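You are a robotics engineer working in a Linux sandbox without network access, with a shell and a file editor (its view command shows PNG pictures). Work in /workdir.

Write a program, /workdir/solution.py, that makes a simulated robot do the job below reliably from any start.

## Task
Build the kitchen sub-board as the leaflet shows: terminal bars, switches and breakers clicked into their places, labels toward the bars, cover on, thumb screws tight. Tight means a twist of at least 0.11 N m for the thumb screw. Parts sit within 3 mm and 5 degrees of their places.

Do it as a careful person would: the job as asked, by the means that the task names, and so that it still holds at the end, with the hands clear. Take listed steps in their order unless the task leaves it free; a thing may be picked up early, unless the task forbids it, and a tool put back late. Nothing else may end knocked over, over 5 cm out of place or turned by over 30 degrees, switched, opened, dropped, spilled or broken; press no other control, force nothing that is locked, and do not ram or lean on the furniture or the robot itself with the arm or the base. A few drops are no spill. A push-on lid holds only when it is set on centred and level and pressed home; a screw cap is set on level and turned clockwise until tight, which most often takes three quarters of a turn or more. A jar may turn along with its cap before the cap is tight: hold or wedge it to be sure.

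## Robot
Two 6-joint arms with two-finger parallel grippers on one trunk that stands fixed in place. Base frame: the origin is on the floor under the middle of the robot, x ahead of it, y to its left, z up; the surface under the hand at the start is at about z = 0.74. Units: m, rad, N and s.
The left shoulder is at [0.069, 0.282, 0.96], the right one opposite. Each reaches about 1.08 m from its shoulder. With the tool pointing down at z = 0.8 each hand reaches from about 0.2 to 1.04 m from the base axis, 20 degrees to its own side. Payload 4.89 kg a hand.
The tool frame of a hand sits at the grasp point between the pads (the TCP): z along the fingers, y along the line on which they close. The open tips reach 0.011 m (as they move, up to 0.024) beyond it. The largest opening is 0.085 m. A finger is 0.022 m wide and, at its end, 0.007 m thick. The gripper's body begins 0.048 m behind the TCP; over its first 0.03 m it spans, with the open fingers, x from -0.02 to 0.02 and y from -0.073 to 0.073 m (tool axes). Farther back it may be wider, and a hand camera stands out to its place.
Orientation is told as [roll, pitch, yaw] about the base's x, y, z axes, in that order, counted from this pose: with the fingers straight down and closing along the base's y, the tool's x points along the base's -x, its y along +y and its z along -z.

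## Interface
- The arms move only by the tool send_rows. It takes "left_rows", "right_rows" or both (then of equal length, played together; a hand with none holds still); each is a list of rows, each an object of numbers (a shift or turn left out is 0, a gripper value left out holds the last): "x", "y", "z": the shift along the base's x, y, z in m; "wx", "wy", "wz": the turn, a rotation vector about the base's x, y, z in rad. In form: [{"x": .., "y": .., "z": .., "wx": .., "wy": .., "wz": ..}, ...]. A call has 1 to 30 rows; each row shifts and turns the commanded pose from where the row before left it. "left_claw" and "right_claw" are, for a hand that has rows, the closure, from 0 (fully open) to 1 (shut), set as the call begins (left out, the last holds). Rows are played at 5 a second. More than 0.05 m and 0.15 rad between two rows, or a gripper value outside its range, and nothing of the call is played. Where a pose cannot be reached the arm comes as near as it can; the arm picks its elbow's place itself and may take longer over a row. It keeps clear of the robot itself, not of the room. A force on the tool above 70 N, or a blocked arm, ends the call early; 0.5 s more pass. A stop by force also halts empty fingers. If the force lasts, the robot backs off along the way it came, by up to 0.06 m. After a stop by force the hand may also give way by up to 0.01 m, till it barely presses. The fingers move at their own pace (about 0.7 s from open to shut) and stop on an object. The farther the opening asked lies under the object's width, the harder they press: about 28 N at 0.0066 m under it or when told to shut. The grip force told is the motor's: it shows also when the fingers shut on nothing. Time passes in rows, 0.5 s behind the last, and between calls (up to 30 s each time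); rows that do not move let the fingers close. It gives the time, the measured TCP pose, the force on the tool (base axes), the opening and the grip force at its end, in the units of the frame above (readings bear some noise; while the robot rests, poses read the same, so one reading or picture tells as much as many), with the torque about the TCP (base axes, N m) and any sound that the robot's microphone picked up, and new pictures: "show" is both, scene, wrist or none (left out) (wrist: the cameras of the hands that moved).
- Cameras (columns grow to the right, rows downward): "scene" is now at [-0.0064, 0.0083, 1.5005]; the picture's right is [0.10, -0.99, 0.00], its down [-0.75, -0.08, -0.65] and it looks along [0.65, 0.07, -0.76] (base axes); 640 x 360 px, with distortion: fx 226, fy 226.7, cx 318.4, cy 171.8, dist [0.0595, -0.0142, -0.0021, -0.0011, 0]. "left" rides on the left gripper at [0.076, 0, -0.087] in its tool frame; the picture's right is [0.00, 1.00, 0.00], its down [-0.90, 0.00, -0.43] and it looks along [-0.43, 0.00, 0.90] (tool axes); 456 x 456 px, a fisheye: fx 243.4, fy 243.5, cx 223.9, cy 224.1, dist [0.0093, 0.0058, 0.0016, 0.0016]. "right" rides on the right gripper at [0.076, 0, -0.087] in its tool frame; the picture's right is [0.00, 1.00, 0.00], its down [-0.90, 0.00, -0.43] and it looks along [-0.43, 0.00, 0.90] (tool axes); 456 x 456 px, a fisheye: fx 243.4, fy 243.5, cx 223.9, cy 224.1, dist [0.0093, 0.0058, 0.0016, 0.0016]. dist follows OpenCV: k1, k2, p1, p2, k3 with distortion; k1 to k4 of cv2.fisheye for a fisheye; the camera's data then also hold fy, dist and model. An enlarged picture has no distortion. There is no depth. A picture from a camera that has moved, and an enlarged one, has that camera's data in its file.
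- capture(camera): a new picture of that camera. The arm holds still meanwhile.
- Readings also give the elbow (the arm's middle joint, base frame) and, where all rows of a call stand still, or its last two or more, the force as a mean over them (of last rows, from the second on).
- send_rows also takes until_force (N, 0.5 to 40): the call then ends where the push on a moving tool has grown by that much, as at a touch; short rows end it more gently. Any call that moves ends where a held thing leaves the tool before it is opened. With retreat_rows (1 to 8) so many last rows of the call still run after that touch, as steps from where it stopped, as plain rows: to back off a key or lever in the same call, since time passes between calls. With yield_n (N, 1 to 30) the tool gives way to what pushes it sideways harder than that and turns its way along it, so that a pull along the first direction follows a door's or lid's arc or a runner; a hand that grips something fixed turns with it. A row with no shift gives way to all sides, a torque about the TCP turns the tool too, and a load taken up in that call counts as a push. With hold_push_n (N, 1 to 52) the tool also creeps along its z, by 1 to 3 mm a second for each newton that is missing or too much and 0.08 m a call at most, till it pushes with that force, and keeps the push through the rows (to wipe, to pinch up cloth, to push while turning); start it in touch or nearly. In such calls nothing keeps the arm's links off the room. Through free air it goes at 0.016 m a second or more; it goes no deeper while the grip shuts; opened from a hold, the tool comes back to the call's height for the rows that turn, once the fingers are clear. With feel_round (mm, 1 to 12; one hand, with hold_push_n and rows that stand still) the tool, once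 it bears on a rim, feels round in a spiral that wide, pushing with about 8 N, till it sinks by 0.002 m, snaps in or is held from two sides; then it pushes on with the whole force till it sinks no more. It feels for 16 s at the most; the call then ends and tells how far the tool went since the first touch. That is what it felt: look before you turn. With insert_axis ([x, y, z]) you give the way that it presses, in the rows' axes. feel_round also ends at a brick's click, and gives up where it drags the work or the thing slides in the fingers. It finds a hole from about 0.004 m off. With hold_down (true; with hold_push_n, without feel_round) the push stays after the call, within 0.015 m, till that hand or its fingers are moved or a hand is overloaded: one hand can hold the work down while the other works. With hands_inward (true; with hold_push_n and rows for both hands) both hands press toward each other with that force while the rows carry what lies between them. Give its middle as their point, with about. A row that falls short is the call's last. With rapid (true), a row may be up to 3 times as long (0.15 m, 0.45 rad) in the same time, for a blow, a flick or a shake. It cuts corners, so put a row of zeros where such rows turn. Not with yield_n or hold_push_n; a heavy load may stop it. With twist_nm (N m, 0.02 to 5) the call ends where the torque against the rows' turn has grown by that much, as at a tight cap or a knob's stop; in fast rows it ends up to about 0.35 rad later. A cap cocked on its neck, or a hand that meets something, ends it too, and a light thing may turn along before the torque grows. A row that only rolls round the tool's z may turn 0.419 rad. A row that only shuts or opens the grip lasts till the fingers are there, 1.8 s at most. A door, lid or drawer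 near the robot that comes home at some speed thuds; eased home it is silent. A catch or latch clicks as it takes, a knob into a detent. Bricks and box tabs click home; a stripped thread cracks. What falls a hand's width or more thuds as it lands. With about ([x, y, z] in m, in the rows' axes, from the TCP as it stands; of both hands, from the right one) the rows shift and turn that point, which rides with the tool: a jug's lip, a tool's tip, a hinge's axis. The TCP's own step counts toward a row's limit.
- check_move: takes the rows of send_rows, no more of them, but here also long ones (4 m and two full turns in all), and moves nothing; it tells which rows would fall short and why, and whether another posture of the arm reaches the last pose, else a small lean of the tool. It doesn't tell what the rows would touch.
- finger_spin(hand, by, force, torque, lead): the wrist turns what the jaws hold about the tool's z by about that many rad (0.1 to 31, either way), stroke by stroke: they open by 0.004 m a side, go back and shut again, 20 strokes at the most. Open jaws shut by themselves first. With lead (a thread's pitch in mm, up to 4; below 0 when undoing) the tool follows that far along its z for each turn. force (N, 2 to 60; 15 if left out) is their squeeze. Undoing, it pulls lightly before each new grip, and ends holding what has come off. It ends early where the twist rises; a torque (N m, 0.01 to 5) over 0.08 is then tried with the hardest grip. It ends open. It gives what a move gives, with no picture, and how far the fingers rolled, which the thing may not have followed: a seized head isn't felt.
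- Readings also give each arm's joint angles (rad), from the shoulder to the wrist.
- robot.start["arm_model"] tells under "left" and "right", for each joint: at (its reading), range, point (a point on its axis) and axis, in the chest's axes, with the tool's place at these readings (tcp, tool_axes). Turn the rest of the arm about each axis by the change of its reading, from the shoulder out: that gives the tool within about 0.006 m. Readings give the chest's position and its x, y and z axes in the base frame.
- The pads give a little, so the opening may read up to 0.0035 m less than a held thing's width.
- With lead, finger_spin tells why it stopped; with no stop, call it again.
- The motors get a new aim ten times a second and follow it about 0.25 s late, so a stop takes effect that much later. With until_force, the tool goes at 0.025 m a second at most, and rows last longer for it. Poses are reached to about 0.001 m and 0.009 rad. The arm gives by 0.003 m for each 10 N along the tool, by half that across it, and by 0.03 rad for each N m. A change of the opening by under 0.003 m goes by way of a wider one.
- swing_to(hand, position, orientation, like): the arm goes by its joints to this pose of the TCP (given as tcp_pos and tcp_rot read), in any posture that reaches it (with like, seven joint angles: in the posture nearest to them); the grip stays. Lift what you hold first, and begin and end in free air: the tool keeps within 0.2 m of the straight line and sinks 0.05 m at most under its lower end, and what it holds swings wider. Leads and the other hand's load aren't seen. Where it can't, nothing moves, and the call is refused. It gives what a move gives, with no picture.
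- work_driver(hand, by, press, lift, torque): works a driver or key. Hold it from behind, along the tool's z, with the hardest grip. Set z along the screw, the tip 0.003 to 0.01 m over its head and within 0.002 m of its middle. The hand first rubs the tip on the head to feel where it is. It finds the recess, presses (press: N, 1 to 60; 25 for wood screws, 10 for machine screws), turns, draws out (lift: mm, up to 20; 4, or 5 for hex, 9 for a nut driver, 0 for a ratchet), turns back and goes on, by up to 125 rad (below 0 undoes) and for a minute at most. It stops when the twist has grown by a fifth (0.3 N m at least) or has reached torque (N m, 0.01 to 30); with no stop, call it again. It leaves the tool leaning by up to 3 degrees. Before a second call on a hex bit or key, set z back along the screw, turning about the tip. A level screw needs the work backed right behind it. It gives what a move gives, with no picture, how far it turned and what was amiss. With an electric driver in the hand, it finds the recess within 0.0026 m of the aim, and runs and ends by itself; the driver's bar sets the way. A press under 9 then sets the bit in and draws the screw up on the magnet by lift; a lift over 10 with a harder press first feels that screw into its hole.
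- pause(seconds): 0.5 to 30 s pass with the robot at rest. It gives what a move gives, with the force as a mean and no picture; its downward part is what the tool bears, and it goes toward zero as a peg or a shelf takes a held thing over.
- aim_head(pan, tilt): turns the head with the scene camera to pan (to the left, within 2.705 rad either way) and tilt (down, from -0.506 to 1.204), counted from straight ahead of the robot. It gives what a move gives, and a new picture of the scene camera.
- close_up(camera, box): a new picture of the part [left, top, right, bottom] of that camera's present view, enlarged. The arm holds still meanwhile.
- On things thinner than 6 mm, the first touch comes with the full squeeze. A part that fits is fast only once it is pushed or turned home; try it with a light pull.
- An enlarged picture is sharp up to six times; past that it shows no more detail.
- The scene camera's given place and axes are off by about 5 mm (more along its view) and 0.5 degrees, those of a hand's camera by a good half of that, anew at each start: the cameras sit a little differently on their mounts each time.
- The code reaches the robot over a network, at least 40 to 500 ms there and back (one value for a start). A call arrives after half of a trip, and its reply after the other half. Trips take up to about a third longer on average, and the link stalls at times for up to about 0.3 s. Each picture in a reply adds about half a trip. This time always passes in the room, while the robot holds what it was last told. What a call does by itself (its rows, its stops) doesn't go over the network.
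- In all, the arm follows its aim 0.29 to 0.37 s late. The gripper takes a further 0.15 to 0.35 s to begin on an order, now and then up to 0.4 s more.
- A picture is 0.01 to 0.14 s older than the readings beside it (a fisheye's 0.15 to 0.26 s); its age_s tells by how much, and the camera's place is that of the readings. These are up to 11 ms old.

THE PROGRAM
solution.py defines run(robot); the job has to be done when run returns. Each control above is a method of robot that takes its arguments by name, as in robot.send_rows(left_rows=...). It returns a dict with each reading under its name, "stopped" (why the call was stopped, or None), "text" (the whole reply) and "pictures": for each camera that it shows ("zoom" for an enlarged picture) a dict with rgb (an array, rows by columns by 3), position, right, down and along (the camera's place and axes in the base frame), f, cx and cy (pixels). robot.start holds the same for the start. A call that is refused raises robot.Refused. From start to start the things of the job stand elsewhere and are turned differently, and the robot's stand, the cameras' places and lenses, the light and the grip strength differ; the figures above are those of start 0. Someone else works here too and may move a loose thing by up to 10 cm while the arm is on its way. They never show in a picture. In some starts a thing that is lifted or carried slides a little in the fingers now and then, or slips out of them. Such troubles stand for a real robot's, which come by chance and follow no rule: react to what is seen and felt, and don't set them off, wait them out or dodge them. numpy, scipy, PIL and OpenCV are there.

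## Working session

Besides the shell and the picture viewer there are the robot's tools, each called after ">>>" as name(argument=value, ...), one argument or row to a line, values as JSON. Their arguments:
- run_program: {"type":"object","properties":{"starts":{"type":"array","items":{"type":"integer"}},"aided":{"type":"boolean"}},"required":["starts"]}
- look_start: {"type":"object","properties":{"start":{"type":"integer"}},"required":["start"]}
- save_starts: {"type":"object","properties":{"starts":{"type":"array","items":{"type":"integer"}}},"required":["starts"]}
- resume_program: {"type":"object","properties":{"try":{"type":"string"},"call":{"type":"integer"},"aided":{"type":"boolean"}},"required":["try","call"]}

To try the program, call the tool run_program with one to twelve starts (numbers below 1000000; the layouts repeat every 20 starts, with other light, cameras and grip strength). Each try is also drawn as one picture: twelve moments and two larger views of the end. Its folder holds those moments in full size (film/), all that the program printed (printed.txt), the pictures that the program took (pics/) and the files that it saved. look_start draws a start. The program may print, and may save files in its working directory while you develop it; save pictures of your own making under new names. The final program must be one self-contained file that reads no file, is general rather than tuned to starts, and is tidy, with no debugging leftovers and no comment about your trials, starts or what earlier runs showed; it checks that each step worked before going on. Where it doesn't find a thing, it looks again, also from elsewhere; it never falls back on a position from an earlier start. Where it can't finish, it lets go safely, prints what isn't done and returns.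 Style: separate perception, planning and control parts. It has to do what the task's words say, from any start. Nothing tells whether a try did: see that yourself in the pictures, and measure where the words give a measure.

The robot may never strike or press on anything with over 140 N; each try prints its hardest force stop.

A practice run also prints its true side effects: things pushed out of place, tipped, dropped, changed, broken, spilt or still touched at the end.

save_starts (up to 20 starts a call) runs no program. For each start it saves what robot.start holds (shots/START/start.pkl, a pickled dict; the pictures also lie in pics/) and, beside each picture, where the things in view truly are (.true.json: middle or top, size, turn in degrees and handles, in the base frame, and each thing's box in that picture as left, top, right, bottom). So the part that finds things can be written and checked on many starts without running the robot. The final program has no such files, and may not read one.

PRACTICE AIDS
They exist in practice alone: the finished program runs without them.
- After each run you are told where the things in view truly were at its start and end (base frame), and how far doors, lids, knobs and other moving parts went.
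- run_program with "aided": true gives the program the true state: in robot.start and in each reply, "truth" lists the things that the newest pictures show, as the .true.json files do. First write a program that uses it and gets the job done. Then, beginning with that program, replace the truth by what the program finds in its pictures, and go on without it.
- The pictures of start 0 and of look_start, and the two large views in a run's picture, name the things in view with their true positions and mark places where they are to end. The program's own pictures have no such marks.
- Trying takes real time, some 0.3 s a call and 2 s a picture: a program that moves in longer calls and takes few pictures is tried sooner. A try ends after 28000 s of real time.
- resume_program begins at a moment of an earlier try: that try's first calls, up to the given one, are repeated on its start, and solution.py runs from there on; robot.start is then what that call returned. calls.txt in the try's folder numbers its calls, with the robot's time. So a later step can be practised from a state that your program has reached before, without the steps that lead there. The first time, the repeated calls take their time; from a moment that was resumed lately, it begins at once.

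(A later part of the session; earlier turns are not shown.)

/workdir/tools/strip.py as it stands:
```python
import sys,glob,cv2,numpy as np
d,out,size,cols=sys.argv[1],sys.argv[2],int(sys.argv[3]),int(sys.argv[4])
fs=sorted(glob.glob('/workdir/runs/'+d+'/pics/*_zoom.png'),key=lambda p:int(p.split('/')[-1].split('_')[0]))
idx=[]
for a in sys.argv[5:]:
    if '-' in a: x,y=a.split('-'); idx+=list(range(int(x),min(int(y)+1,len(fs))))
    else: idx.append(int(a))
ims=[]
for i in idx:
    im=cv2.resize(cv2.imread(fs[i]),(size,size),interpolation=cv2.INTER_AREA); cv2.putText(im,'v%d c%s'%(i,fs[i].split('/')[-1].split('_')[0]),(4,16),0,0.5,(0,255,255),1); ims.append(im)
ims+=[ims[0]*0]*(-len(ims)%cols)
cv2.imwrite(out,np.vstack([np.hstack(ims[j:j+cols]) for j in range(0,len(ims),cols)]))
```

View /workdir/view/s1019.png

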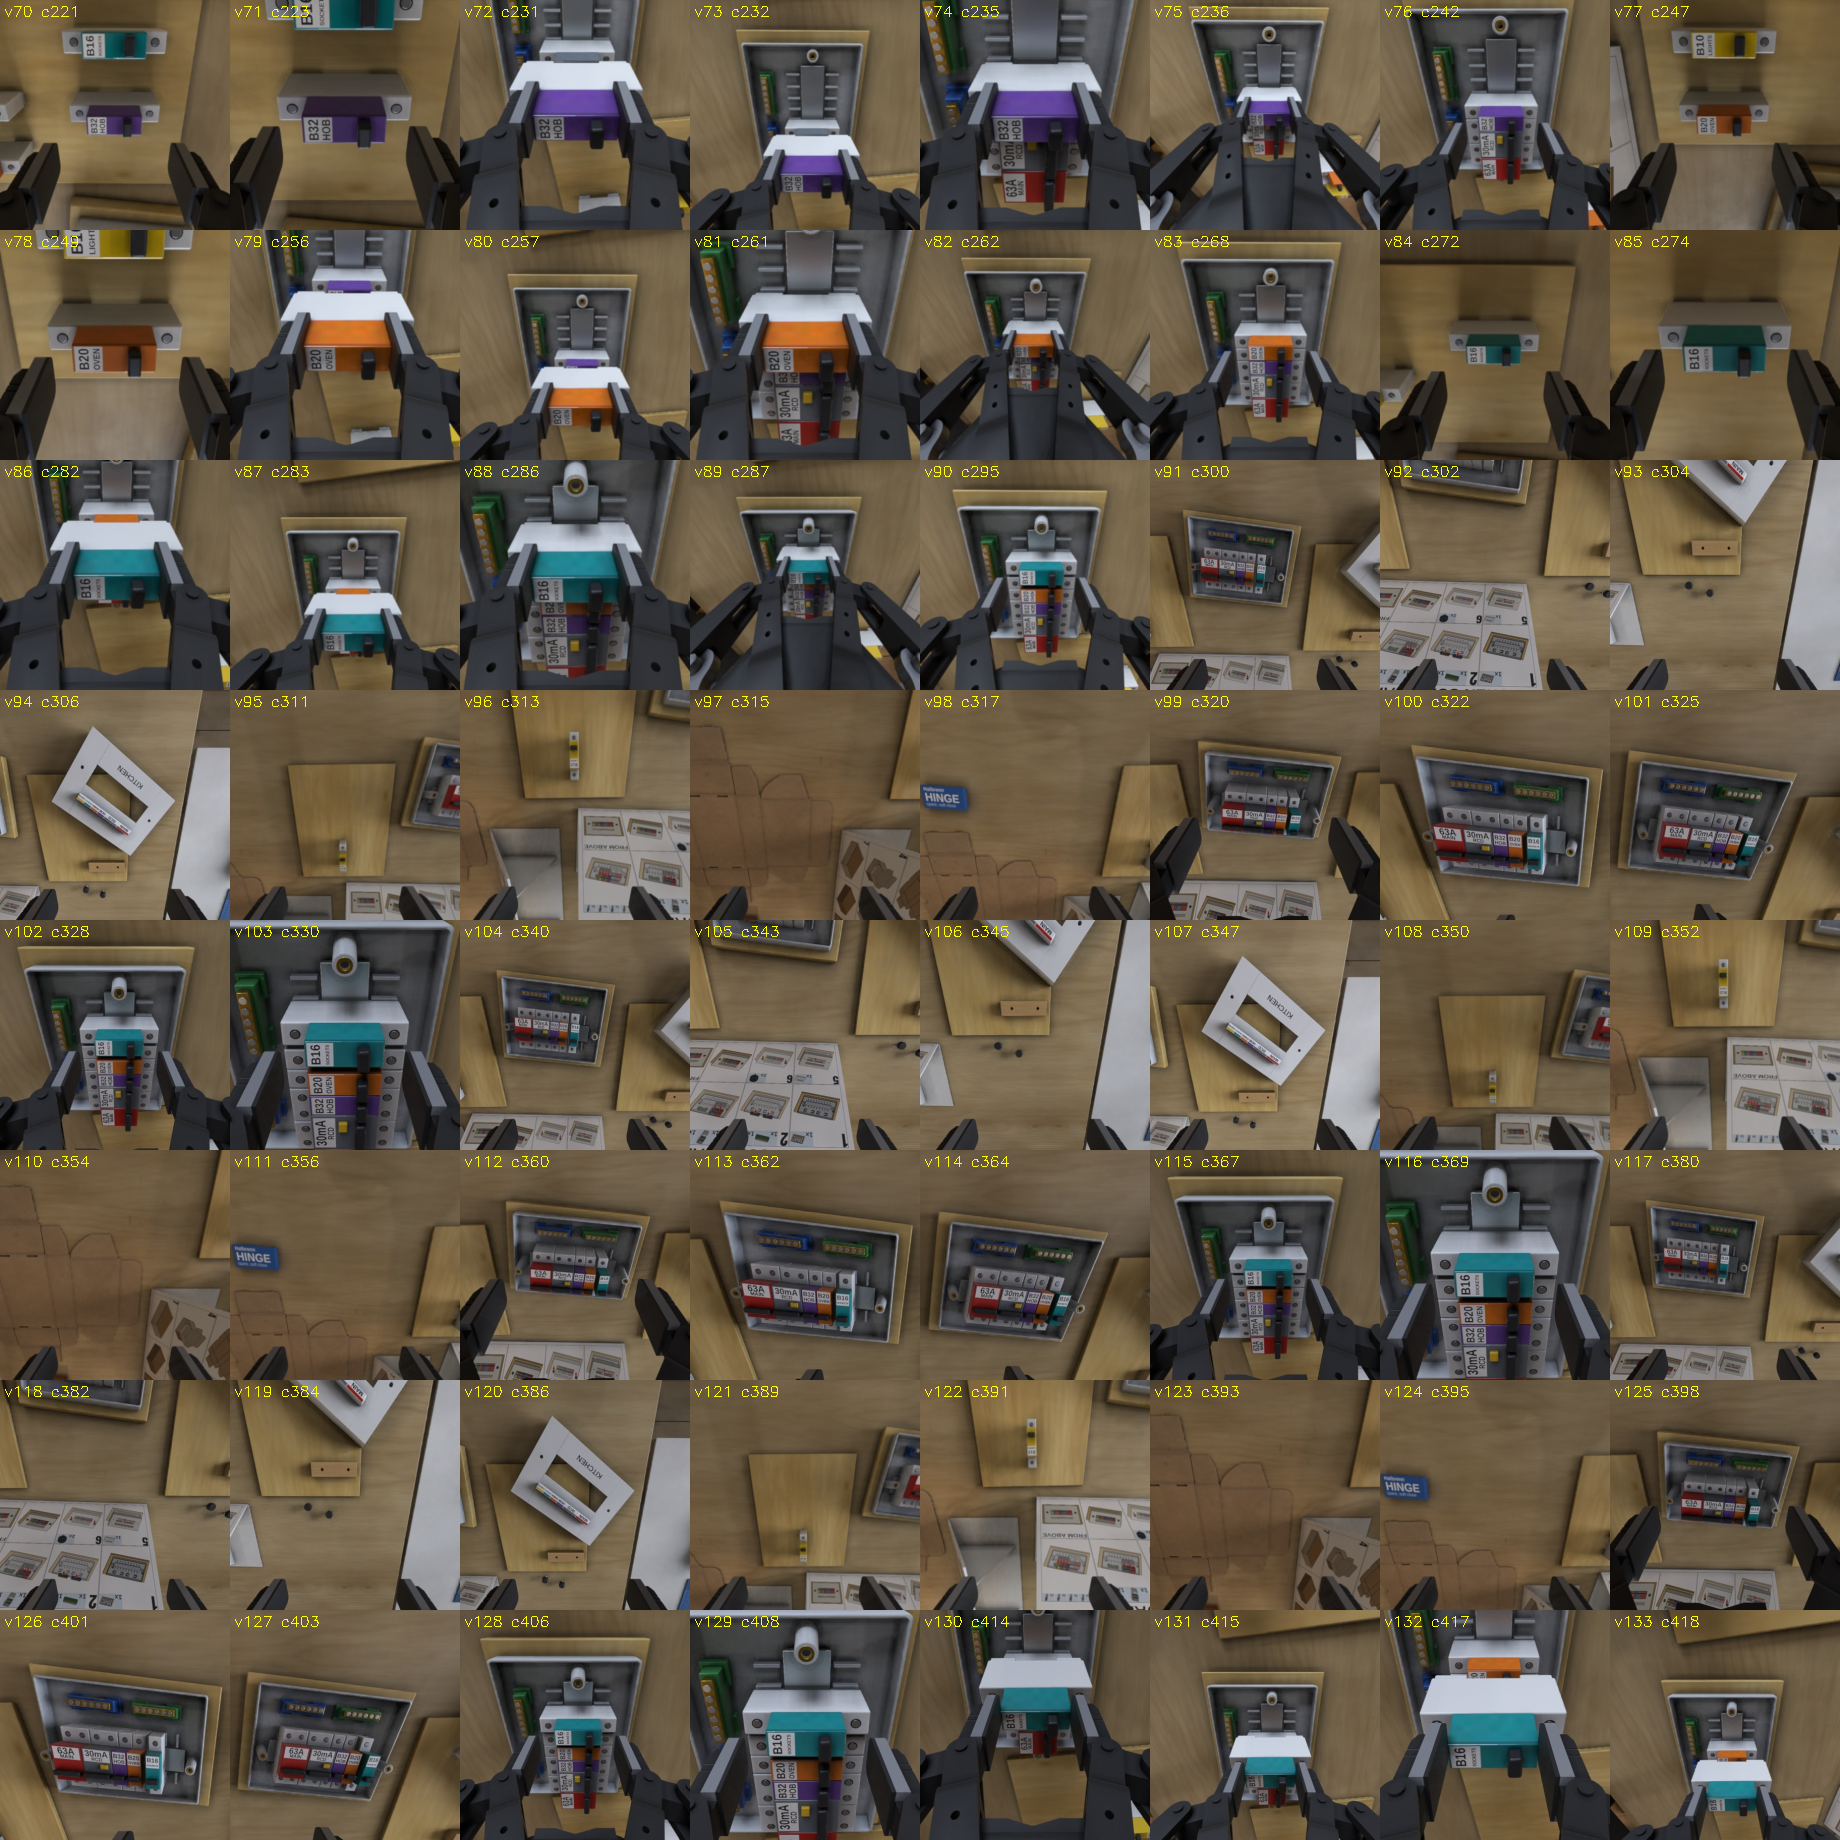

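```bash
cd /workdir && sed -n 1600,2250p solution.py | head -c 29000
```

```text
class Hand:
    """One arm's hand: its readings, its camera and its motions."""

    def __init__(self, robot, name):
        self.robot, self.name = robot, name
        self.arm, self.camera = Arm(name), Camera()
        self.load = self.hold = self.width = None   # what it holds, that thing's pose in the tool, how wide
        self._read(robot.start)
        self.aim = self.pose                        # the commanded pose, from which the rows count
        picture = robot.start["pictures"].get(name) or robot.capture(camera=name)["pictures"][name]
        self.mount = inv(self.pose) @ stated_pose(picture)
        self.lens = picture["f"], np.array([picture["cx"], picture["cy"]]), picture["rgb"].shape[0]

    def _moved_to(self, pose):
        self.pose = pose
        if self.load:
            self.load.pose = pose @ self.hold

    def _read(self, reply):
        axes = Rotation.from_euler("xyz", reply[f"{self.name}_tcp_rot"]).as_matrix()
        self._moved_to(frame(axes, reply[f"{self.name}_tcp_pos"]) @ DOWN)
        self.opening = reply[f"{self.name}_opening"]
        self.force = np.array(reply[f"{self.name}_force"])
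        self.twist = -self.pose[:3, 2] @ reply[f"{self.name}_wrist_torque"]     # against a clockwise turn

    @property
    def rig(self):
        load = self.load.shape.solids(2 * MM).at(self.hold) if self.load else None
        return Rig(self.arm, self.opening, load)

    def _send(self, steps, opening=None, **options):
        """Plays the steps as rows. Tells whether the call was stopped."""
        options[f"{self.name}_rows"] = [dict(zip(ROW_KEYS, map(float, step))) for step in steps]
        if opening is not None:
            options[f"{self.name}_claw"] = float(np.clip(1 - opening / WIDEST, 0, 1))
        try:
            reply = self.robot.send_rows(**options)
        except self.robot.Refused as refusal:
            raise Setback(f"a move was refused: {refusal}") from refusal
        self._read(reply)
        for step in steps:
            self.aim = nudge(self.aim, step)
        if "hold_push_n" in options:
            self.aim[2, 3] = self.pose[2, 3]
        self._correct_aim(bool(reply["stopped"]), np.any(steps))
        for sound in ("snap", "pop"):
            if self.load and sound in str(reply.get("heard")):
                self.load.clicked = sound == "snap"
        if self.load and (self.opening < self.width - 5 * MM or "left the tool" in str(reply["stopped"])):
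            self.width = self.opening
            if self.opening < 2 * MM or reply["stopped"]:
                self.load.lose()
                self.load = None
            raise Setback("it slipped in the fingers")
        return bool(reply["stopped"])

    def _correct_aim(self, stopped, has_moved):
        """The arm scatters about its aim and gives under load, so a reading corrects the aim only in part,
        unless the rows were cut short."""
        scatter = step_between(self.aim, self.pose)
        fell_short = np.linalg.norm(scatter[:3]) > 6 * MM or np.linalg.norm(scatter[3:]) > 0.03
        if stopped or np.linalg.norm(self.force) < 8:
            self.aim = nudge(self.aim, scatter * (1 if stopped or fell_short else 0.2 * has_moved))

    def _play(self, poses, rest, **options):
        steps = [step_between(a, b) for a, b in zip([self.aim, *poses], poses)]
        return self._send(steps + [STILL] * rest, **options)

    def follow(self, waypoints):
        """Goes through the waypoints in free air and comes to rest."""
        stops = [self.aim, *waypoints]
        poses = [pose for a, b in zip(stops, stops[1:]) if max(apart(a, b)) > 1e-4
                 for pose in thinned(a, self.arm.sweep(a, b))]
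        while poses:
            now, poses = line(self.aim, poses[0], 0.049, 0.148) + poses[1:24], poses[24:]
            self._play(now, 0 if poses else 3)
            if apart(self.pose, now[-1])[0] > 0.012:
                raise Setback("the arm fell short")

    def feel(self, goal, force, length=5 * MM):
        """Goes straight to the goal unless the push grows by the force. Tells whether it did."""
        distance, angle = apart(self.aim, goal)
        poses = line(self.aim, goal, max(length, distance / 28), max(0.04, angle / 28))
        return self._play(poses, 0, until_force=force)

    def press(self, z, force):
        """Pushes straight down with the force, towards the height z, and then takes the pressure off."""
        if not self.feel(shift(z=z - (4 + 0.7 * force) * MM - self.aim[2, 3]) @ self.aim, force, 0.15 * MM * force):
            self._play(line(self.aim, self.pose, 5 * MM), 1)

    def jiggle(self):
        """Lets the load sink under a light push while the hand draws small circles."""
        circles = [shift(*apply(turn(Z * k * np.pi / 3), X * 1.2 * MM)) @ self.aim for k in range(23)]
        self._play([*circles, self.aim], 0, hold_push_n=1.5, insert_axis=[0, 0, -1])

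    def spread(self, opening):
        """Sets the fingers to an opening; what they held is let go."""
        self.load = None
        if abs(opening - self.opening) > 1.5 * MM:
            self._send([STILL] * 2, opening)

    def take(self, part, width):
        """Shuts the fingers on the part."""
        before = self.opening
        if self._send([STILL] * 3, 0.0):    # a stop halts the fingers
            self._send([STILL] * 3, 0.0)
        if abs(self.opening - width) > 2.5 * MM:
            self.spread(before)
            raise Setback("the fingers did not shut on it as planned")
        self.load, self.hold, self.width = part, inv(self.pose) @ part.pose, width

    def roll_to(self, goal, opening, pace=0.4, **options):
        """Sets the fingers, then rolls the hand about its own axis to the goal. Tells whether it was stopped."""
        angle = step_between(self.aim, goal)[3:] @ goal[:3, 2]
        count = int(abs(angle) / pace) + 1
        rolls = [np.r_[0, 0, 0, goal[:3, 2] * angle / count]] * count
        return self._send([STILL, step_between(self.aim, goal @ turn(-Z * angle)), *rolls], opening, **options)

    def stroke(self, middle, width):
        """Turns a knob clockwise by one stroke. Tells whether it resists."""
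        self.roll_to(middle @ turn(-Z * STROKE / 2), width + 2 * RELEASE_GAP)
        return self.roll_to(middle @ turn(Z * STROKE / 2), 0.0, 0.2, twist_nm=FIRM) or self.twist > 0.7 * TIGHT

    def wring(self, middle, width, step=0.06):
        """One stroke in small steps, until the twist is firm or the fingers have slipped round the knob.
        Returns the greatest twist that lasted for some steps."""
        self.roll_to(middle @ turn(-Z * STROKE / 2), width + 2 * RELEASE_GAP)
        self._send([STILL] * 2, 0.0)
        twists, lasting = [0.0] * 3, 0.0
        for _ in range(int(STROKE / step)):
            self._send([np.r_[0, 0, 0, middle[:3, 2] * step]])
            twists.append(self.twist)
            lasting = max(lasting, np.mean(twists[-4:]))
            if lasting > FIRM:
                break
        return lasting

    def look(self, points=None):
        """A picture of the points, or a wide one."""
        box = WIDE_BOX
        if points is not None:
            f, centre, size = self.lens
            local = apply(inv(self.pose @ self.mount), points)
            pixels = centre + f * unit(local[:, :2]) * np.arctan2(np.hypot(*local[:, :2].T), local[:, 2])[:, None]
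            low, high = np.clip([pixels.min(0), pixels.max(0)], 50, size - 50)
            half = max((high - low).max() / 2, 38)
            middle = np.clip((low + high) / 2, half + 30, size - half - 30)
            box = np.clip([*(middle - half), *(middle + half)], 0, size)
        picture = self.robot.close_up(camera=self.name, box=[int(side) for side in box])["pictures"]["zoom"]
        self._moved_to(stated_pose(picture) @ inv(self.mount))
        return View(picture, self.camera, [(hand_shape(self.opening), self.pose)])


class Head:
    def __init__(self, robot):
        self.robot, self.camera = robot, Camera()

    def look(self, pan, tilt):
        whole = self.robot.aim_head(pan=pan, tilt=tilt)["pictures"]["scene"]
        centre, half = np.array([whole["cx"], whole["cy"]]), whole["f"] * np.array([0.62, 0.35])
        box = np.clip([centre - half, centre + half], 0, whole["rgb"].shape[1::-1])
        reply = self.robot.close_up(camera="scene", box=[int(side) for side in box.ravel()])
        return View(reply["pictures"]["zoom"], self.camera)


# ======================================================================================
# The job
# ======================================================================================

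# Over which points of the table each hand takes its pictures: at first, and if something is still missing.
STATIONS = {"left": ((0.58, 0.22), (0.81, 0.22), (0.81, 0.56), (0.58, 0.56)),
            "right": ((0.58, -0.12), (0.81, -0.12), (0.81, -0.46), (0.58, -0.46))}
MORE_STATIONS = {"left": ((0.42, 0.3), (0.7, 0.05), (0.7, 0.4), (0.7, 0.72), (0.42, 0.6)),
                 "right": ((0.42, -0.1), (0.7, -0.29), (0.7, -0.62), (0.42, -0.45))}
STATION_HEIGHT, HEAD_TILT = 0.35, 0.62
SIDE_STEPS = ((-0.1, 0), (0.01, 0.12), (0.01, -0.12))
# For calibration: how the hand leans forward and outward, its roll, and where the box is in the camera's frame.
SQUINTS = ((0, 0, 0, (0, -0.04, 0.22)), (0, 0, 1.7, (0.12, -0.08, 0.26)), (0, 0.4, 0.8, (0, -0.05, 0.36)),
           (0.4, 0, 0, (0, -0.13, 0.25)), (0, 0, -1.7, (-0.12, -0.08, 0.26)), (0, -0.4, -0.8, (0, -0.03, 0.24)),
           (0, 0, 2.6, (0, -0.04, 0.3)), (-0.3, 0, 0, (0, -0.04, 0.3)))
# Where one push after another aims, in mm from the seat along the box's x and y.
AIMS = ((0, 0), (0.7, 0), (-0.7, 0), (0, 0.7), (0, -0.7), (0, 0), (1.5, 0), (-1.5, 0), (1, 0.8), (-1, -0.8),
        (1, -0.8), (-1, 0.8), (0, 0), (2, 0.5), (-2, -0.5), (0, 1.4), (0, -1.4), (2, -0.5), (-2, 0.5), (0, 0))
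TRIES = 8           # for each step
MOST_STROKES, MOST_WRINGS = 60, 6
GIVE = 0.1 * MM     # how far the turning hand follows each newton of sideways pull, to get over the screw's axis


def around(thing, pose, border):
    """The corners of a box around the thing at this pose, with a border at its sides."""
    corners = apply(pose, thing.shape.corners)
    low, high = corners.min(0) - (border, border, 0), corners.max(0) + (border, border, 0)
    return np.array(list(itertools.product(*zip(low, high))))


class Job:
    """Joins perception, planning and control to build the sub-board."""

    def __init__(self, robot):
        self.scene = Scene()
        self.head = Head(robot)
        self.hands = {name: Hand(robot, name) for name in STATIONS}
        self.has_stock = False
        self.setbacks = Counter()           # for each step
        self.tight = []                     # the thumb screws that have taken the twist
        self.shunned = defaultdict(list)    # for each part, the tool poses at which grasps have failed
        self.taken_from = None              # where the part in the hand lay

    # ---- getting about

    def travel(self, hand, goal):
        hand.follow(route(hand.rig, hand.aim, goal, self.scene, self.scene.obstacles(hand.load)))

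    def hover(self, hand, pose):
        """Brings the hand to travelling height over the pose, or as near to that as is free."""
        self.travel(hand, perch(hand.rig, pose, self.scene, self.scene.obstacles(hand.load)))

    def station(self, x, y, height=STATION_HEIGHT):
        return shift(x, y, self.scene.table_z + height) @ DOWN

    def park(self, hand):
        goal = self.station(0.42, 0.64 * hand.arm.side)
        if apart(hand.pose, goal)[0] > 0.02:
            self.travel(hand, goal)

    def use(self, name):
        """That hand, once the other is out of its way."""
        for other in self.hands.values():
            if other.name != name:
                self.park(other)
        return self.hands[name]

    def hand_for(self, place):
        """The hand that is to look at a place: the one on that side or, near the middle, the one that is nearer."""
        return self.use(min(self.hands.values(), key=lambda hand: 0.2 * np.linalg.norm(hand.pose[:3, 3] - place)
                            - hand.arm.side * (place[1] - 0.04)).name)

    # ---- looking

    def survey(self, stations):
        """Wide pictures from the stations."""
        views = []
        for name, places in stations.items():
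            for x, y in places:
                hand = self.use(name)
                self.hover(hand, self.station(x, y))
                hand.spread(WIDEST)
                views.append(hand.look())
        return views

    def look_ahead(self, *pans):
        """The head camera's pictures of the table's far side, with the hands out of its way."""
        for hand in self.hands.values():
            self.park(hand)
        return [self.head.look(pan, HEAD_TILT) for pan in pans]

    def inspect(self, points):
        """Enlarged pictures of the points, from several sides."""
        middle, views = points.mean(0), []
        hand = self.hand_for(middle)
        for dx, dy in SIDE_STEPS:
            self.hover(hand, self.station(max(middle[0] + dx, 0.36), middle[1] + dy, 0.26))
            hand.spread(WIDEST)
            views.append(hand.look(points))
        return views

    def locate(self, thing, views, thorough=False):
        """Notes the thing's pose, or None. A part that is not plain from the views is inspected."""
        scene = self.scene
        if not isinstance(thing, Part):
            scene.search(thing, views)
            return
        for fit in scene.candidates(thing, views, thorough):
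            thing.pose = fit.pose
            if fit.weight > SURE_FIT:
                return
            close = self.inspect(around(thing, thing.pose, 0.03))
            fit = scene.best_fit_at(thing, scene.sights(close, thing), thing.middle[:2], thorough)
            if fit.weight > GOOD_FIT:
                thing.pose = fit.pose
                scene.track(thing, close + views, GOOD_FIT)
                return
        thing.pose = None

    def find(self, thing):
        """Looks for a thing that is not where it was: around its last place, then all over the table."""
        thing.lose()
        views = []
        if thing.last_place is not None:
            guess = resting(thing.shape, Z, 0, np.r_[thing.last_place[:2], self.scene.table_z])
            views = self.inspect(around(thing, guess, 0.11))
        for stations, thorough in (({}, False), ({}, True), (STATIONS, False), (MORE_STATIONS, False), ({}, True)):
            views += self.survey(stations)
            if views:
                self.locate(thing, views, thorough)
            if thing.pose is not None:
                return
        raise Setback(f"the {thing.name} is not to be found")

    def calibrate(self, name):
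        """Finds how a hand's camera sits, from pictures of the box taken at several angles and distances."""
        scene, box, views = self.scene, self.scene.box, []
        if box.pose is None:
            self.find(box)
        hand = self.use(name)
        for forward, outward, roll, seen_at in SQUINTS:
            side = hand.arm.side
            pose = hand.arm.pose_at(box.middle, unit(np.array([forward, outward * side, -1])), roll)
            pose = shift(*(box.middle - apply(pose @ hand.mount, seen_at))) @ pose
            if len(views) < 6 and hand.rig.slack([pose], scene.obstacles(), 0.03) > 0.015:
                self.travel(hand, pose)
                views.append(hand.look(apply(box.pose, box.shape.corners)))
        if not scene.calibrate(hand.camera, views):
            raise Setback("the pictures of the box do not agree")

    def take_stock(self):
        """Surveys the table, calibrates both hand cameras and finds everything."""
        scene = self.scene = Scene()
        views, head_views = self.survey(STATIONS), self.look_ahead(0.2, -0.3)
        for camera in (self.head.camera, *(hand.camera for hand in self.hands.values())):
            camera.balance([view for view in views + head_views if view.camera is camera], scene.table_z)
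        scene.measure_table(views)
        scene.search(scene.box, views, rough=True)
        for stand in scene.stands:
            scene.search_stand(stand, views + head_views)
            if stand.pose is None:
                scene.search_stand(stand, self.survey(MORE_STATIONS) + self.look_ahead(0.4, 0, -0.4))
        for name in self.hands:
            self.calibrate(name)
        scene.sharpen_stands(views)
        missing = sorted(scene.parts, key=lambda part: part.colour in ("slate", "dark")) + scene.boards
        for stations in ({}, MORE_STATIONS):
            views += self.survey(stations if missing else {})
            for thing in missing:
                self.locate(thing, views)
            missing = [thing for thing in missing if thing.pose is None]
        self.has_stock = True

    def check_part(self, hand, part, border):
        """Brings a loose part's pose up to date. Tells whether it is still where it was."""
        before = part.pose
        if not self.scene.track(part, [hand.look(around(part, before, border))], keep_height=part.is_round):
            self.find(part)
        distance, angle = apart(before, part.pose)
        return distance < 4 * MM and angle * part.shape.radius < 4 * MM

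    def check_hold(self, hand):
        """Measures how the part sits in the fingers. Tells whether it could be made out."""
        part = hand.load
        found = self.scene.track_held(part, hand.look(around(part, part.pose, 6 * MM)), hand.pose)
        hand.hold = inv(hand.pose) @ part.pose
        return found

    def check_box(self, hand, part, border):
        """Measures where the box is, by the surroundings of the part's seat. Tells whether it is still where it was."""
        scene, before = self.scene, self.scene.box.pose
        for width, least in ((border, FAIR_FIT), (0.15, WEAK_FIT)):
            if scene.track(scene.box, [hand.look(around(part, before @ part.seat, width))], least):
                return apart(before, scene.box.pose)[0] < 4 * MM
        raise Setback("the box is not where it was")

    def check_fitted(self):
        """Inspects the fitted parts that can still be got at. Those out of their seats count as loose again."""
        scene, box = self.scene, self.scene.box
        covered = any(part.mouth for part in scene.fitted)
        parts = [part for part in scene.fitted if (part.is_round or not covered) and part not in self.tight]
        views = self.inspect(around(box, box.pose, 0)) if parts else []
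        scene.track(box, views)
        for part in parts:
            scene.review(part, views)

    # ---- handling

    def grasp(self, part):
        """Takes hold of the part where it is. Returns the hand and the plan. Grasps that fail are shunned."""
        shunned = self.shunned[part]
        if part.pose is None:
            self.find(part)
        if part.is_round and not self.scene.track_screw(part, self.inspect(around(part, part.pose, 0.02))):
            self.find(part)
        for _ in range(4):
            plan = Planner(self.scene, part, [hand.arm for hand in self.hands.values()]).first_transfer(shunned)
            shunned.append(part.pose @ plan.tool)
            hand = self.use(plan.arm.name)
            ready = plan.tool @ shift(z=-standoff(part, plan.tool, plan.opening))
            self.hover(hand, part.pose @ ready)
            hand.spread(plan.opening)
            if self.check_part(hand, part, 0.035):
                self.travel(hand, part.pose @ ready)
                if self.check_part(hand, part, 0.012):
                    break
            shunned.pop()
        else:
            raise Setback("it is never where it was seen last")
        grip = part.pose @ plan.tool
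        hand.feel(part.pose @ ready @ shift(z=6 * MM), 4)
        if hand.feel(grip, 4) and apart(hand.pose, grip)[0] > 3 * MM:
            hand.follow([part.pose @ ready])
            raise Setback("a finger met something on the way down")
        self.taken_from, part.clicked = part.pose, False
        hand.take(part, plan.width)
        hand.hold = squared(hand.hold, inv(plan.tool))
        shunned.pop()
        return hand, plan

    def lift(self, hand):
        if hand.feel(shift(z=0.025) @ hand.aim, 8):
            hand.load.clicked = not hand.load.mouth and self.scene.is_near_seat(hand.load)
            self.let_go(hand)
            raise Setback("it is stuck where it lies")

    def let_go(self, hand):
        """Opens the fingers a little and draws the hand back from the part."""
        part, opening = hand.load, hand.width + 2 * RELEASE_GAP
        back = standoff(part, inv(hand.hold), opening)
        hand.spread(opening)
        hand.follow([hand.aim @ shift(z=-back)])

    def set_down(self, hand, targets=()):
        """Sets what the hand holds down at one of the targets, or else at any free place."""
        scene, part = self.scene, hand.load
        self.hover(hand, hand.aim)
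        self.check_hold(hand)
        tool, obstacles = inv(hand.hold), scene.obstacles(part)
        others = [turned_around(part, *rest) for rest in itertools.product(part.rests, free_places(scene, part))]
        for group, rise in itertools.product((targets, *others, [self.taken_from]), (0, 4 * MM)):
            upright = [shift(z=rise) @ target for target in group if lean(target @ tool) < MOST_LEAN + 0.2]
            choice = best_put(hand.arm, upright, tool, hand.width, obstacles)
            if choice:
                goal = choice[1] @ tool
                self.travel(hand, shift(z=0.015) @ goal)
                hand.feel(shift(z=-5 * MM) @ goal, 3, 3 * MM)
                self.let_go(hand)
                if part.is_round:
                    part.lose()     # it settles and may roll
                return
        raise Setback("there is no place to set it down")

    def seated_tool(self, hand, seat):
        """Where the tool is once its load sits at this seat, if the hand has room there."""
        goal = self.scene.box.pose @ seat @ inv(hand.hold)
        if Rig(hand.arm, hand.width).slack([goal], self.scene.obstacles(hand.load)) < -3 * MM:
            raise Setback("held as it is, the hand has no room at the seat")
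        return goal

    def check_load(self, hand, border):
        """Measures the hold and the box. Tells whether both are about as they were."""
        before = hand.hold
        if not self.check_hold(hand):
            raise Setback("it does not sit in the fingers as it should")
        return self.check_box(hand, hand.load, border) and apart(before, hand.hold)[0] < 4 * MM

    def insert(self, hand, seat):
        """Brings the hand's load over its seat and pushes it home."""
        part, box = hand.load, self.scene.box
        for _ in range(3):
            self.hover(hand, self.seated_tool(hand, seat))
            if self.check_load(hand, 0.07):
                break
        start = shift(*box.pose[:3, :3] @ part.lead_in) @ self.seated_tool(hand, seat)
        self.travel(hand, shift(z=max(0.0, hand.aim[2, 3] - start[2, 3])) @ start)
        for attempt in range(len(AIMS)):
            met = hand.feel(start, 4)
            if met:
                hand.follow([shift(z=6 * MM) @ hand.aim])
            steady = self.check_load(hand, 0.04)
            goal = self.seated_tool(hand, seat)
            if steady and not met and self.push_home(hand, goal, attempt):
                return
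            start = shift(*box.pose[:3, :3] @ part.lead_in) @ goal
            start[2, 3] = start[2, 3] if met else goal[2, 3] + part.lead_in[2]
        raise Setback("it does not go into its seat")

    def push_home(self, hand, goal, attempt):
        """One push from over the seat. Tells whether the part went home; if not, it is lifted again.
        Later attempts aim a little to one side or another."""
        part = hand.load
        goal = shift(*self.scene.box.pose[:3, :2] @ AIMS[attempt] * MM) @ goal
        hand.feel(shift(z=min(part.lead_in[2], hand.aim[2, 3] - goal[2, 3])) @ goal, 4, 2 * MM)
        if (self.ease_in if part.mouth else self.click_in)(hand, goal[2, 3]):
            return True
        hand.feel(shift(z=goal[2, 3] + part.lead_in[2] - hand.aim[2, 3]) @ hand.aim, 7, 2 * MM)
        return False

    @staticmethod
    def click_in(hand, z):
        """Pushes the hand down to the height z. Tells whether its load has clicked in or bears a light pull."""
        part = hand.load
        for force in (part.push, 1.3 * part.push):
            hand.press(z, force)
            if part.clicked:
                return hand.pose[2, 3] - z < 2.5 * MM
        if hand.pose[2, 3] - z < 1.2 * MM and hand.feel(shift(z=5 * MM) @ hand.aim, 3, 0.3 * MM):
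            hand.press(z, part.push)
            part.clicked = True
        return part.clicked

    @staticmethod
    def ease_in(hand, z):
        """Lowers the hand to the height z, jiggling the load once it is guided. Tells whether it got there."""
        part = hand.load
        hand.press(z, part.push)
        if not part.is_round and 0 < hand.pose[2, 3] - z - part.mouth < 6 * MM:    # it lies flat and can slide in
            hand.jiggle()
        for _ in range(3):
            if 2.5 * MM < hand.pose[2, 3] - z < part.mouth:
                hand.jiggle()
        if part.is_round and hand.pose[2, 3] - z < 3.5 * MM:     # its thread takes only at the hole's bottom
            hand.press(z, 2 * part.push)
        return hand.pose[2, 3] - z <= 2.5 * MM

    def fit(self, part):
        """Takes the part to its seat, if need be by way of other places, and checks it there."""
        scene = self.scene
        if not (scene.is_seated(part) and (part.mouth or part.clicked)):
            hand, plan = self.grasp(part)
            for _ in range(MOST_REGRASPS + 2):
                if not plan.to_seat:
                    self.lift(hand)
                    self.set_down(hand, [plan.target])
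                    hand, plan = self.grasp(part)
            if not plan.to_seat:
                self.let_go(hand)
                raise Setback("setting it down does not bring it nearer to its seat")
            if scene.is_seated(part, above=9 * MM):
                seat = scene.seat_of(part, part.pose)
                home = self.push_home(hand, self.seated_tool(hand, seat), 0)
            else:
                seat, home = scene.seat_of(part, plan.target), False
            if not home:
                self.lift(hand)
                self.insert(hand, seat)
            self.let_go(hand)
            hand.spread(max(hand.opening, 0.06))
            if not scene.shows_seated(part, hand.look(around(part, scene.box.pose @ seat, 0.04))):
                raise Setback("it is not seen in its seat")
        scene.join(part)

    def tighten(self, screw):
        """Runs a thumb screw down, stroke by stroke, until it takes the twist that makes it tight."""
        scene, box = self.scene, self.scene.box
        arm, tool = plan_turning(scene, screw, [hand.arm for hand in self.hands.values()])
        hand = self.use(arm.name)
        for height in (0.09, 0.025):
            self.travel(hand, shift(z=height) @ box.pose @ tool)
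            hand.spread(SCREW_HEAD + 2 * WIDE_GAP)
            self.check_box(hand, screw, 0.07)
        grip = levelled(box.pose, scene.table_z) @ tool
        hand.feel(shift(z=0.02) @ grip, 4)
        if hand.feel(grip, 4) and apart(hand.pose, grip)[0] > 3 * MM:
            raise Setback("a finger met something on the way down")
        try:
            twist = self.run_down(hand, grip)
        finally:
            hand.spread(SCREW_HEAD + 2 * RELEASE_GAP)
            hand.follow([shift(z=0.03) @ hand.aim])
        if twist < TIGHT:
            raise Setback("it does not get tight")
        views = self.inspect(around(screw, box.pose @ screw.seat, 0.02))
        if scene.depth_of(screw, views) < SCREW_TRAVEL - 2 * MM:
            raise Setback("it is hard to turn, but its head is not down")
        print(f"The {screw.name} is tight at {twist:.2f} N m.")
        self.tight.append(screw)

    @staticmethod
    def run_down(hand, grip):
        """Turns a screw until it bears a firm twist, or a tight one twice in a row. Returns the twist that it bore."""
        twists = [0.0]
        for _ in range(MOST_STROKES):
            resists = hand.stroke(grip, SCREW_HEAD)
            grip = shift(*hand.force[:2] * GIVE) @ grip
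            if resists:
                twists.append(hand.wring(grip, SCREW_HEAD))
                if twists[-1] > FIRM or min(twists[-2:]) >= TIGHT or len(twists) > MOST_WRINGS:
                    break
        return twists[-1]

    # ---- the whole

    def free_hands(self):
        for hand in self.hands.values():
            if hand.load and hand.feel(shift(z=0.02) @ hand.aim, 7, 2 * MM):
                self.let_go(hand)
            if hand.load:
                self.set_down(hand)
            self.hover(hand, hand.aim)

    def recover(self):
        """
```

```bash
cd /workdir && export OMP_NUM_THREADS=1 OPENBLAS_NUM_THREADS=1 && python tools/strip.py 039_start1019 view/s1019b.png 460 4 86 88 90 103 100 116 129 134 135 136 137 143; sed -n 272,296p runs/039_start1019/calls.txt | tr '\n' ';'; echo; sed -n 328,340p runs/039_start1019/calls.txt | tr '\n' ';'; sed -n 2165,2250p solution.py
```

```text
272 617.3 s send_rows;273 619.1 s send_rows;274 619.3 s close_up;275 622.4 s send_rows;276 622.6 s close_up;277 626.1 s send_rows;278 626.3 s close_up;279 629.4 s send_rows;280 629.5 s close_up;281 637.8 s send_rows;282 641.9 s send_rows;283 642.1 s close_up;284 644.9 s send_rows;285 645.0 s close_up;286 648.1 s send_rows;287 648.3 s close_up;288 658.4 s send_rows;289 659.9 s send_rows;290 660.1 s close_up;291 661.9 s send_rows;292 662.1 s close_up;293 663.7 s send_rows;294 665.9 s send_rows;295 667.7 s send_rows;296 668.9 s send_rows;
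328 741.3 s send_rows;329 741.4 s close_up;330 743.0 s send_rows;331 745.1 s send_rows;332 747.1 s send_rows;333 748.2 s send_rows;334 750.4 s send_rows;335 752.0 s send_rows;336 753.6 s send_rows;337 758.8 s send_rows;338 760.6 s send_rows;339 760.8 s close_up;340 763.9 s send_rows;    def run_down(hand, grip):
        """Turns a screw until it bears a firm twist, or a tight one twice in a row. Returns the twist that it bore."""
        twists = [0.0]
        for _ in range(MOST_STROKES):
            resists = hand.stroke(grip, SCREW_HEAD)
            grip = shift(*hand.force[:2] * GIVE) @ grip
            if resists:
                twists.append(hand.wring(grip, SCREW_HEAD))
                if twists[-1] > FIRM or min(twists[-2:]) >= TIGHT or len(twists) > MOST_WRINGS:
                    break
        return twists[-1]

    # ---- the whole

    def free_hands(self):
        for hand in self.hands.values():
            if hand.load and hand.feel(shift(z=0.02) @ hand.aim, 7, 2 * MM):
                self.let_go(hand)
            if hand.load:
                self.set_down(hand)
            self.hover(hand, hand.aim)

    def recover(self):
        """Frees both hands and brings the scene up to date."""
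        scene = self.scene
        self.free_hands()
        for part in scene.loose:
            if part.clicked and scene.is_near_seat(part):
                scene.join(part)
        views = self.survey(STATIONS)
        large = [part for part in scene.loose if not part.tumbles]     # these may lie on the box and hide it
        for thing in (*large, scene.box, *(part for part in scene.loose if part.tumbles)):
            if thing.pose is None and thing.last_place is None:
                continue
            if thing.pose is None or not scene.track(thing, views, GOOD_FIT if thing.is_round else FAIR_FIT):
                self.find(thing)
        self.check_fitted()

    def steps_left(self):
        """The steps that are not done, in their order: what each is called, how it is done, and to what.
        The screws may be tightened in any order, so they take turns after setbacks."""
        fitting = [(f"fitting the {part.name}", self.fit, part) for part in self.scene.loose]
        tightening = [(f"tightening the {screw.name}", self.tighten, screw)
                      for screw in self.scene.parts if screw.is_round and screw not in self.tight]
        return fitting + sorted(tightening, key=lambda step: self.setbacks[step[0]])

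    def build(self):
        """Does one step after the other. After a setback it sees how things stand and goes on from there."""
        upset = False
        while self.steps_left():
            what, step, part = self.steps_left()[0]
            try:
                if not self.has_stock:
                    self.take_stock()
                elif upset:
                    self.recover()
                else:
                    step(part)
                upset = False
            except Setback as setback:
                print(f"{what}: {setback}")
                self.setbacks[what] += 1
                upset = True
                if self.setbacks[what] >= TRIES:
                    raise

    def withdraw(self):
        """Sets down what is still held and takes the hands away."""
        try:
            self.free_hands()
            for hand in self.hands.values():
                self.park(hand)
        except Setback as setback:
            print(f"taking the hands away: {setback}")


def run(robot):
    job = Job(robot)
    try:
        job.build()
    except (Setback, robot.Refused) as reason:
        print(f"Given up: {reason}")
    finally:
        job.withdraw()
    undone = [what for what, *_ in job.steps_left()]
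    print("Not done: " + "; ".join(undone) if undone else "The sub-board is built.")
```

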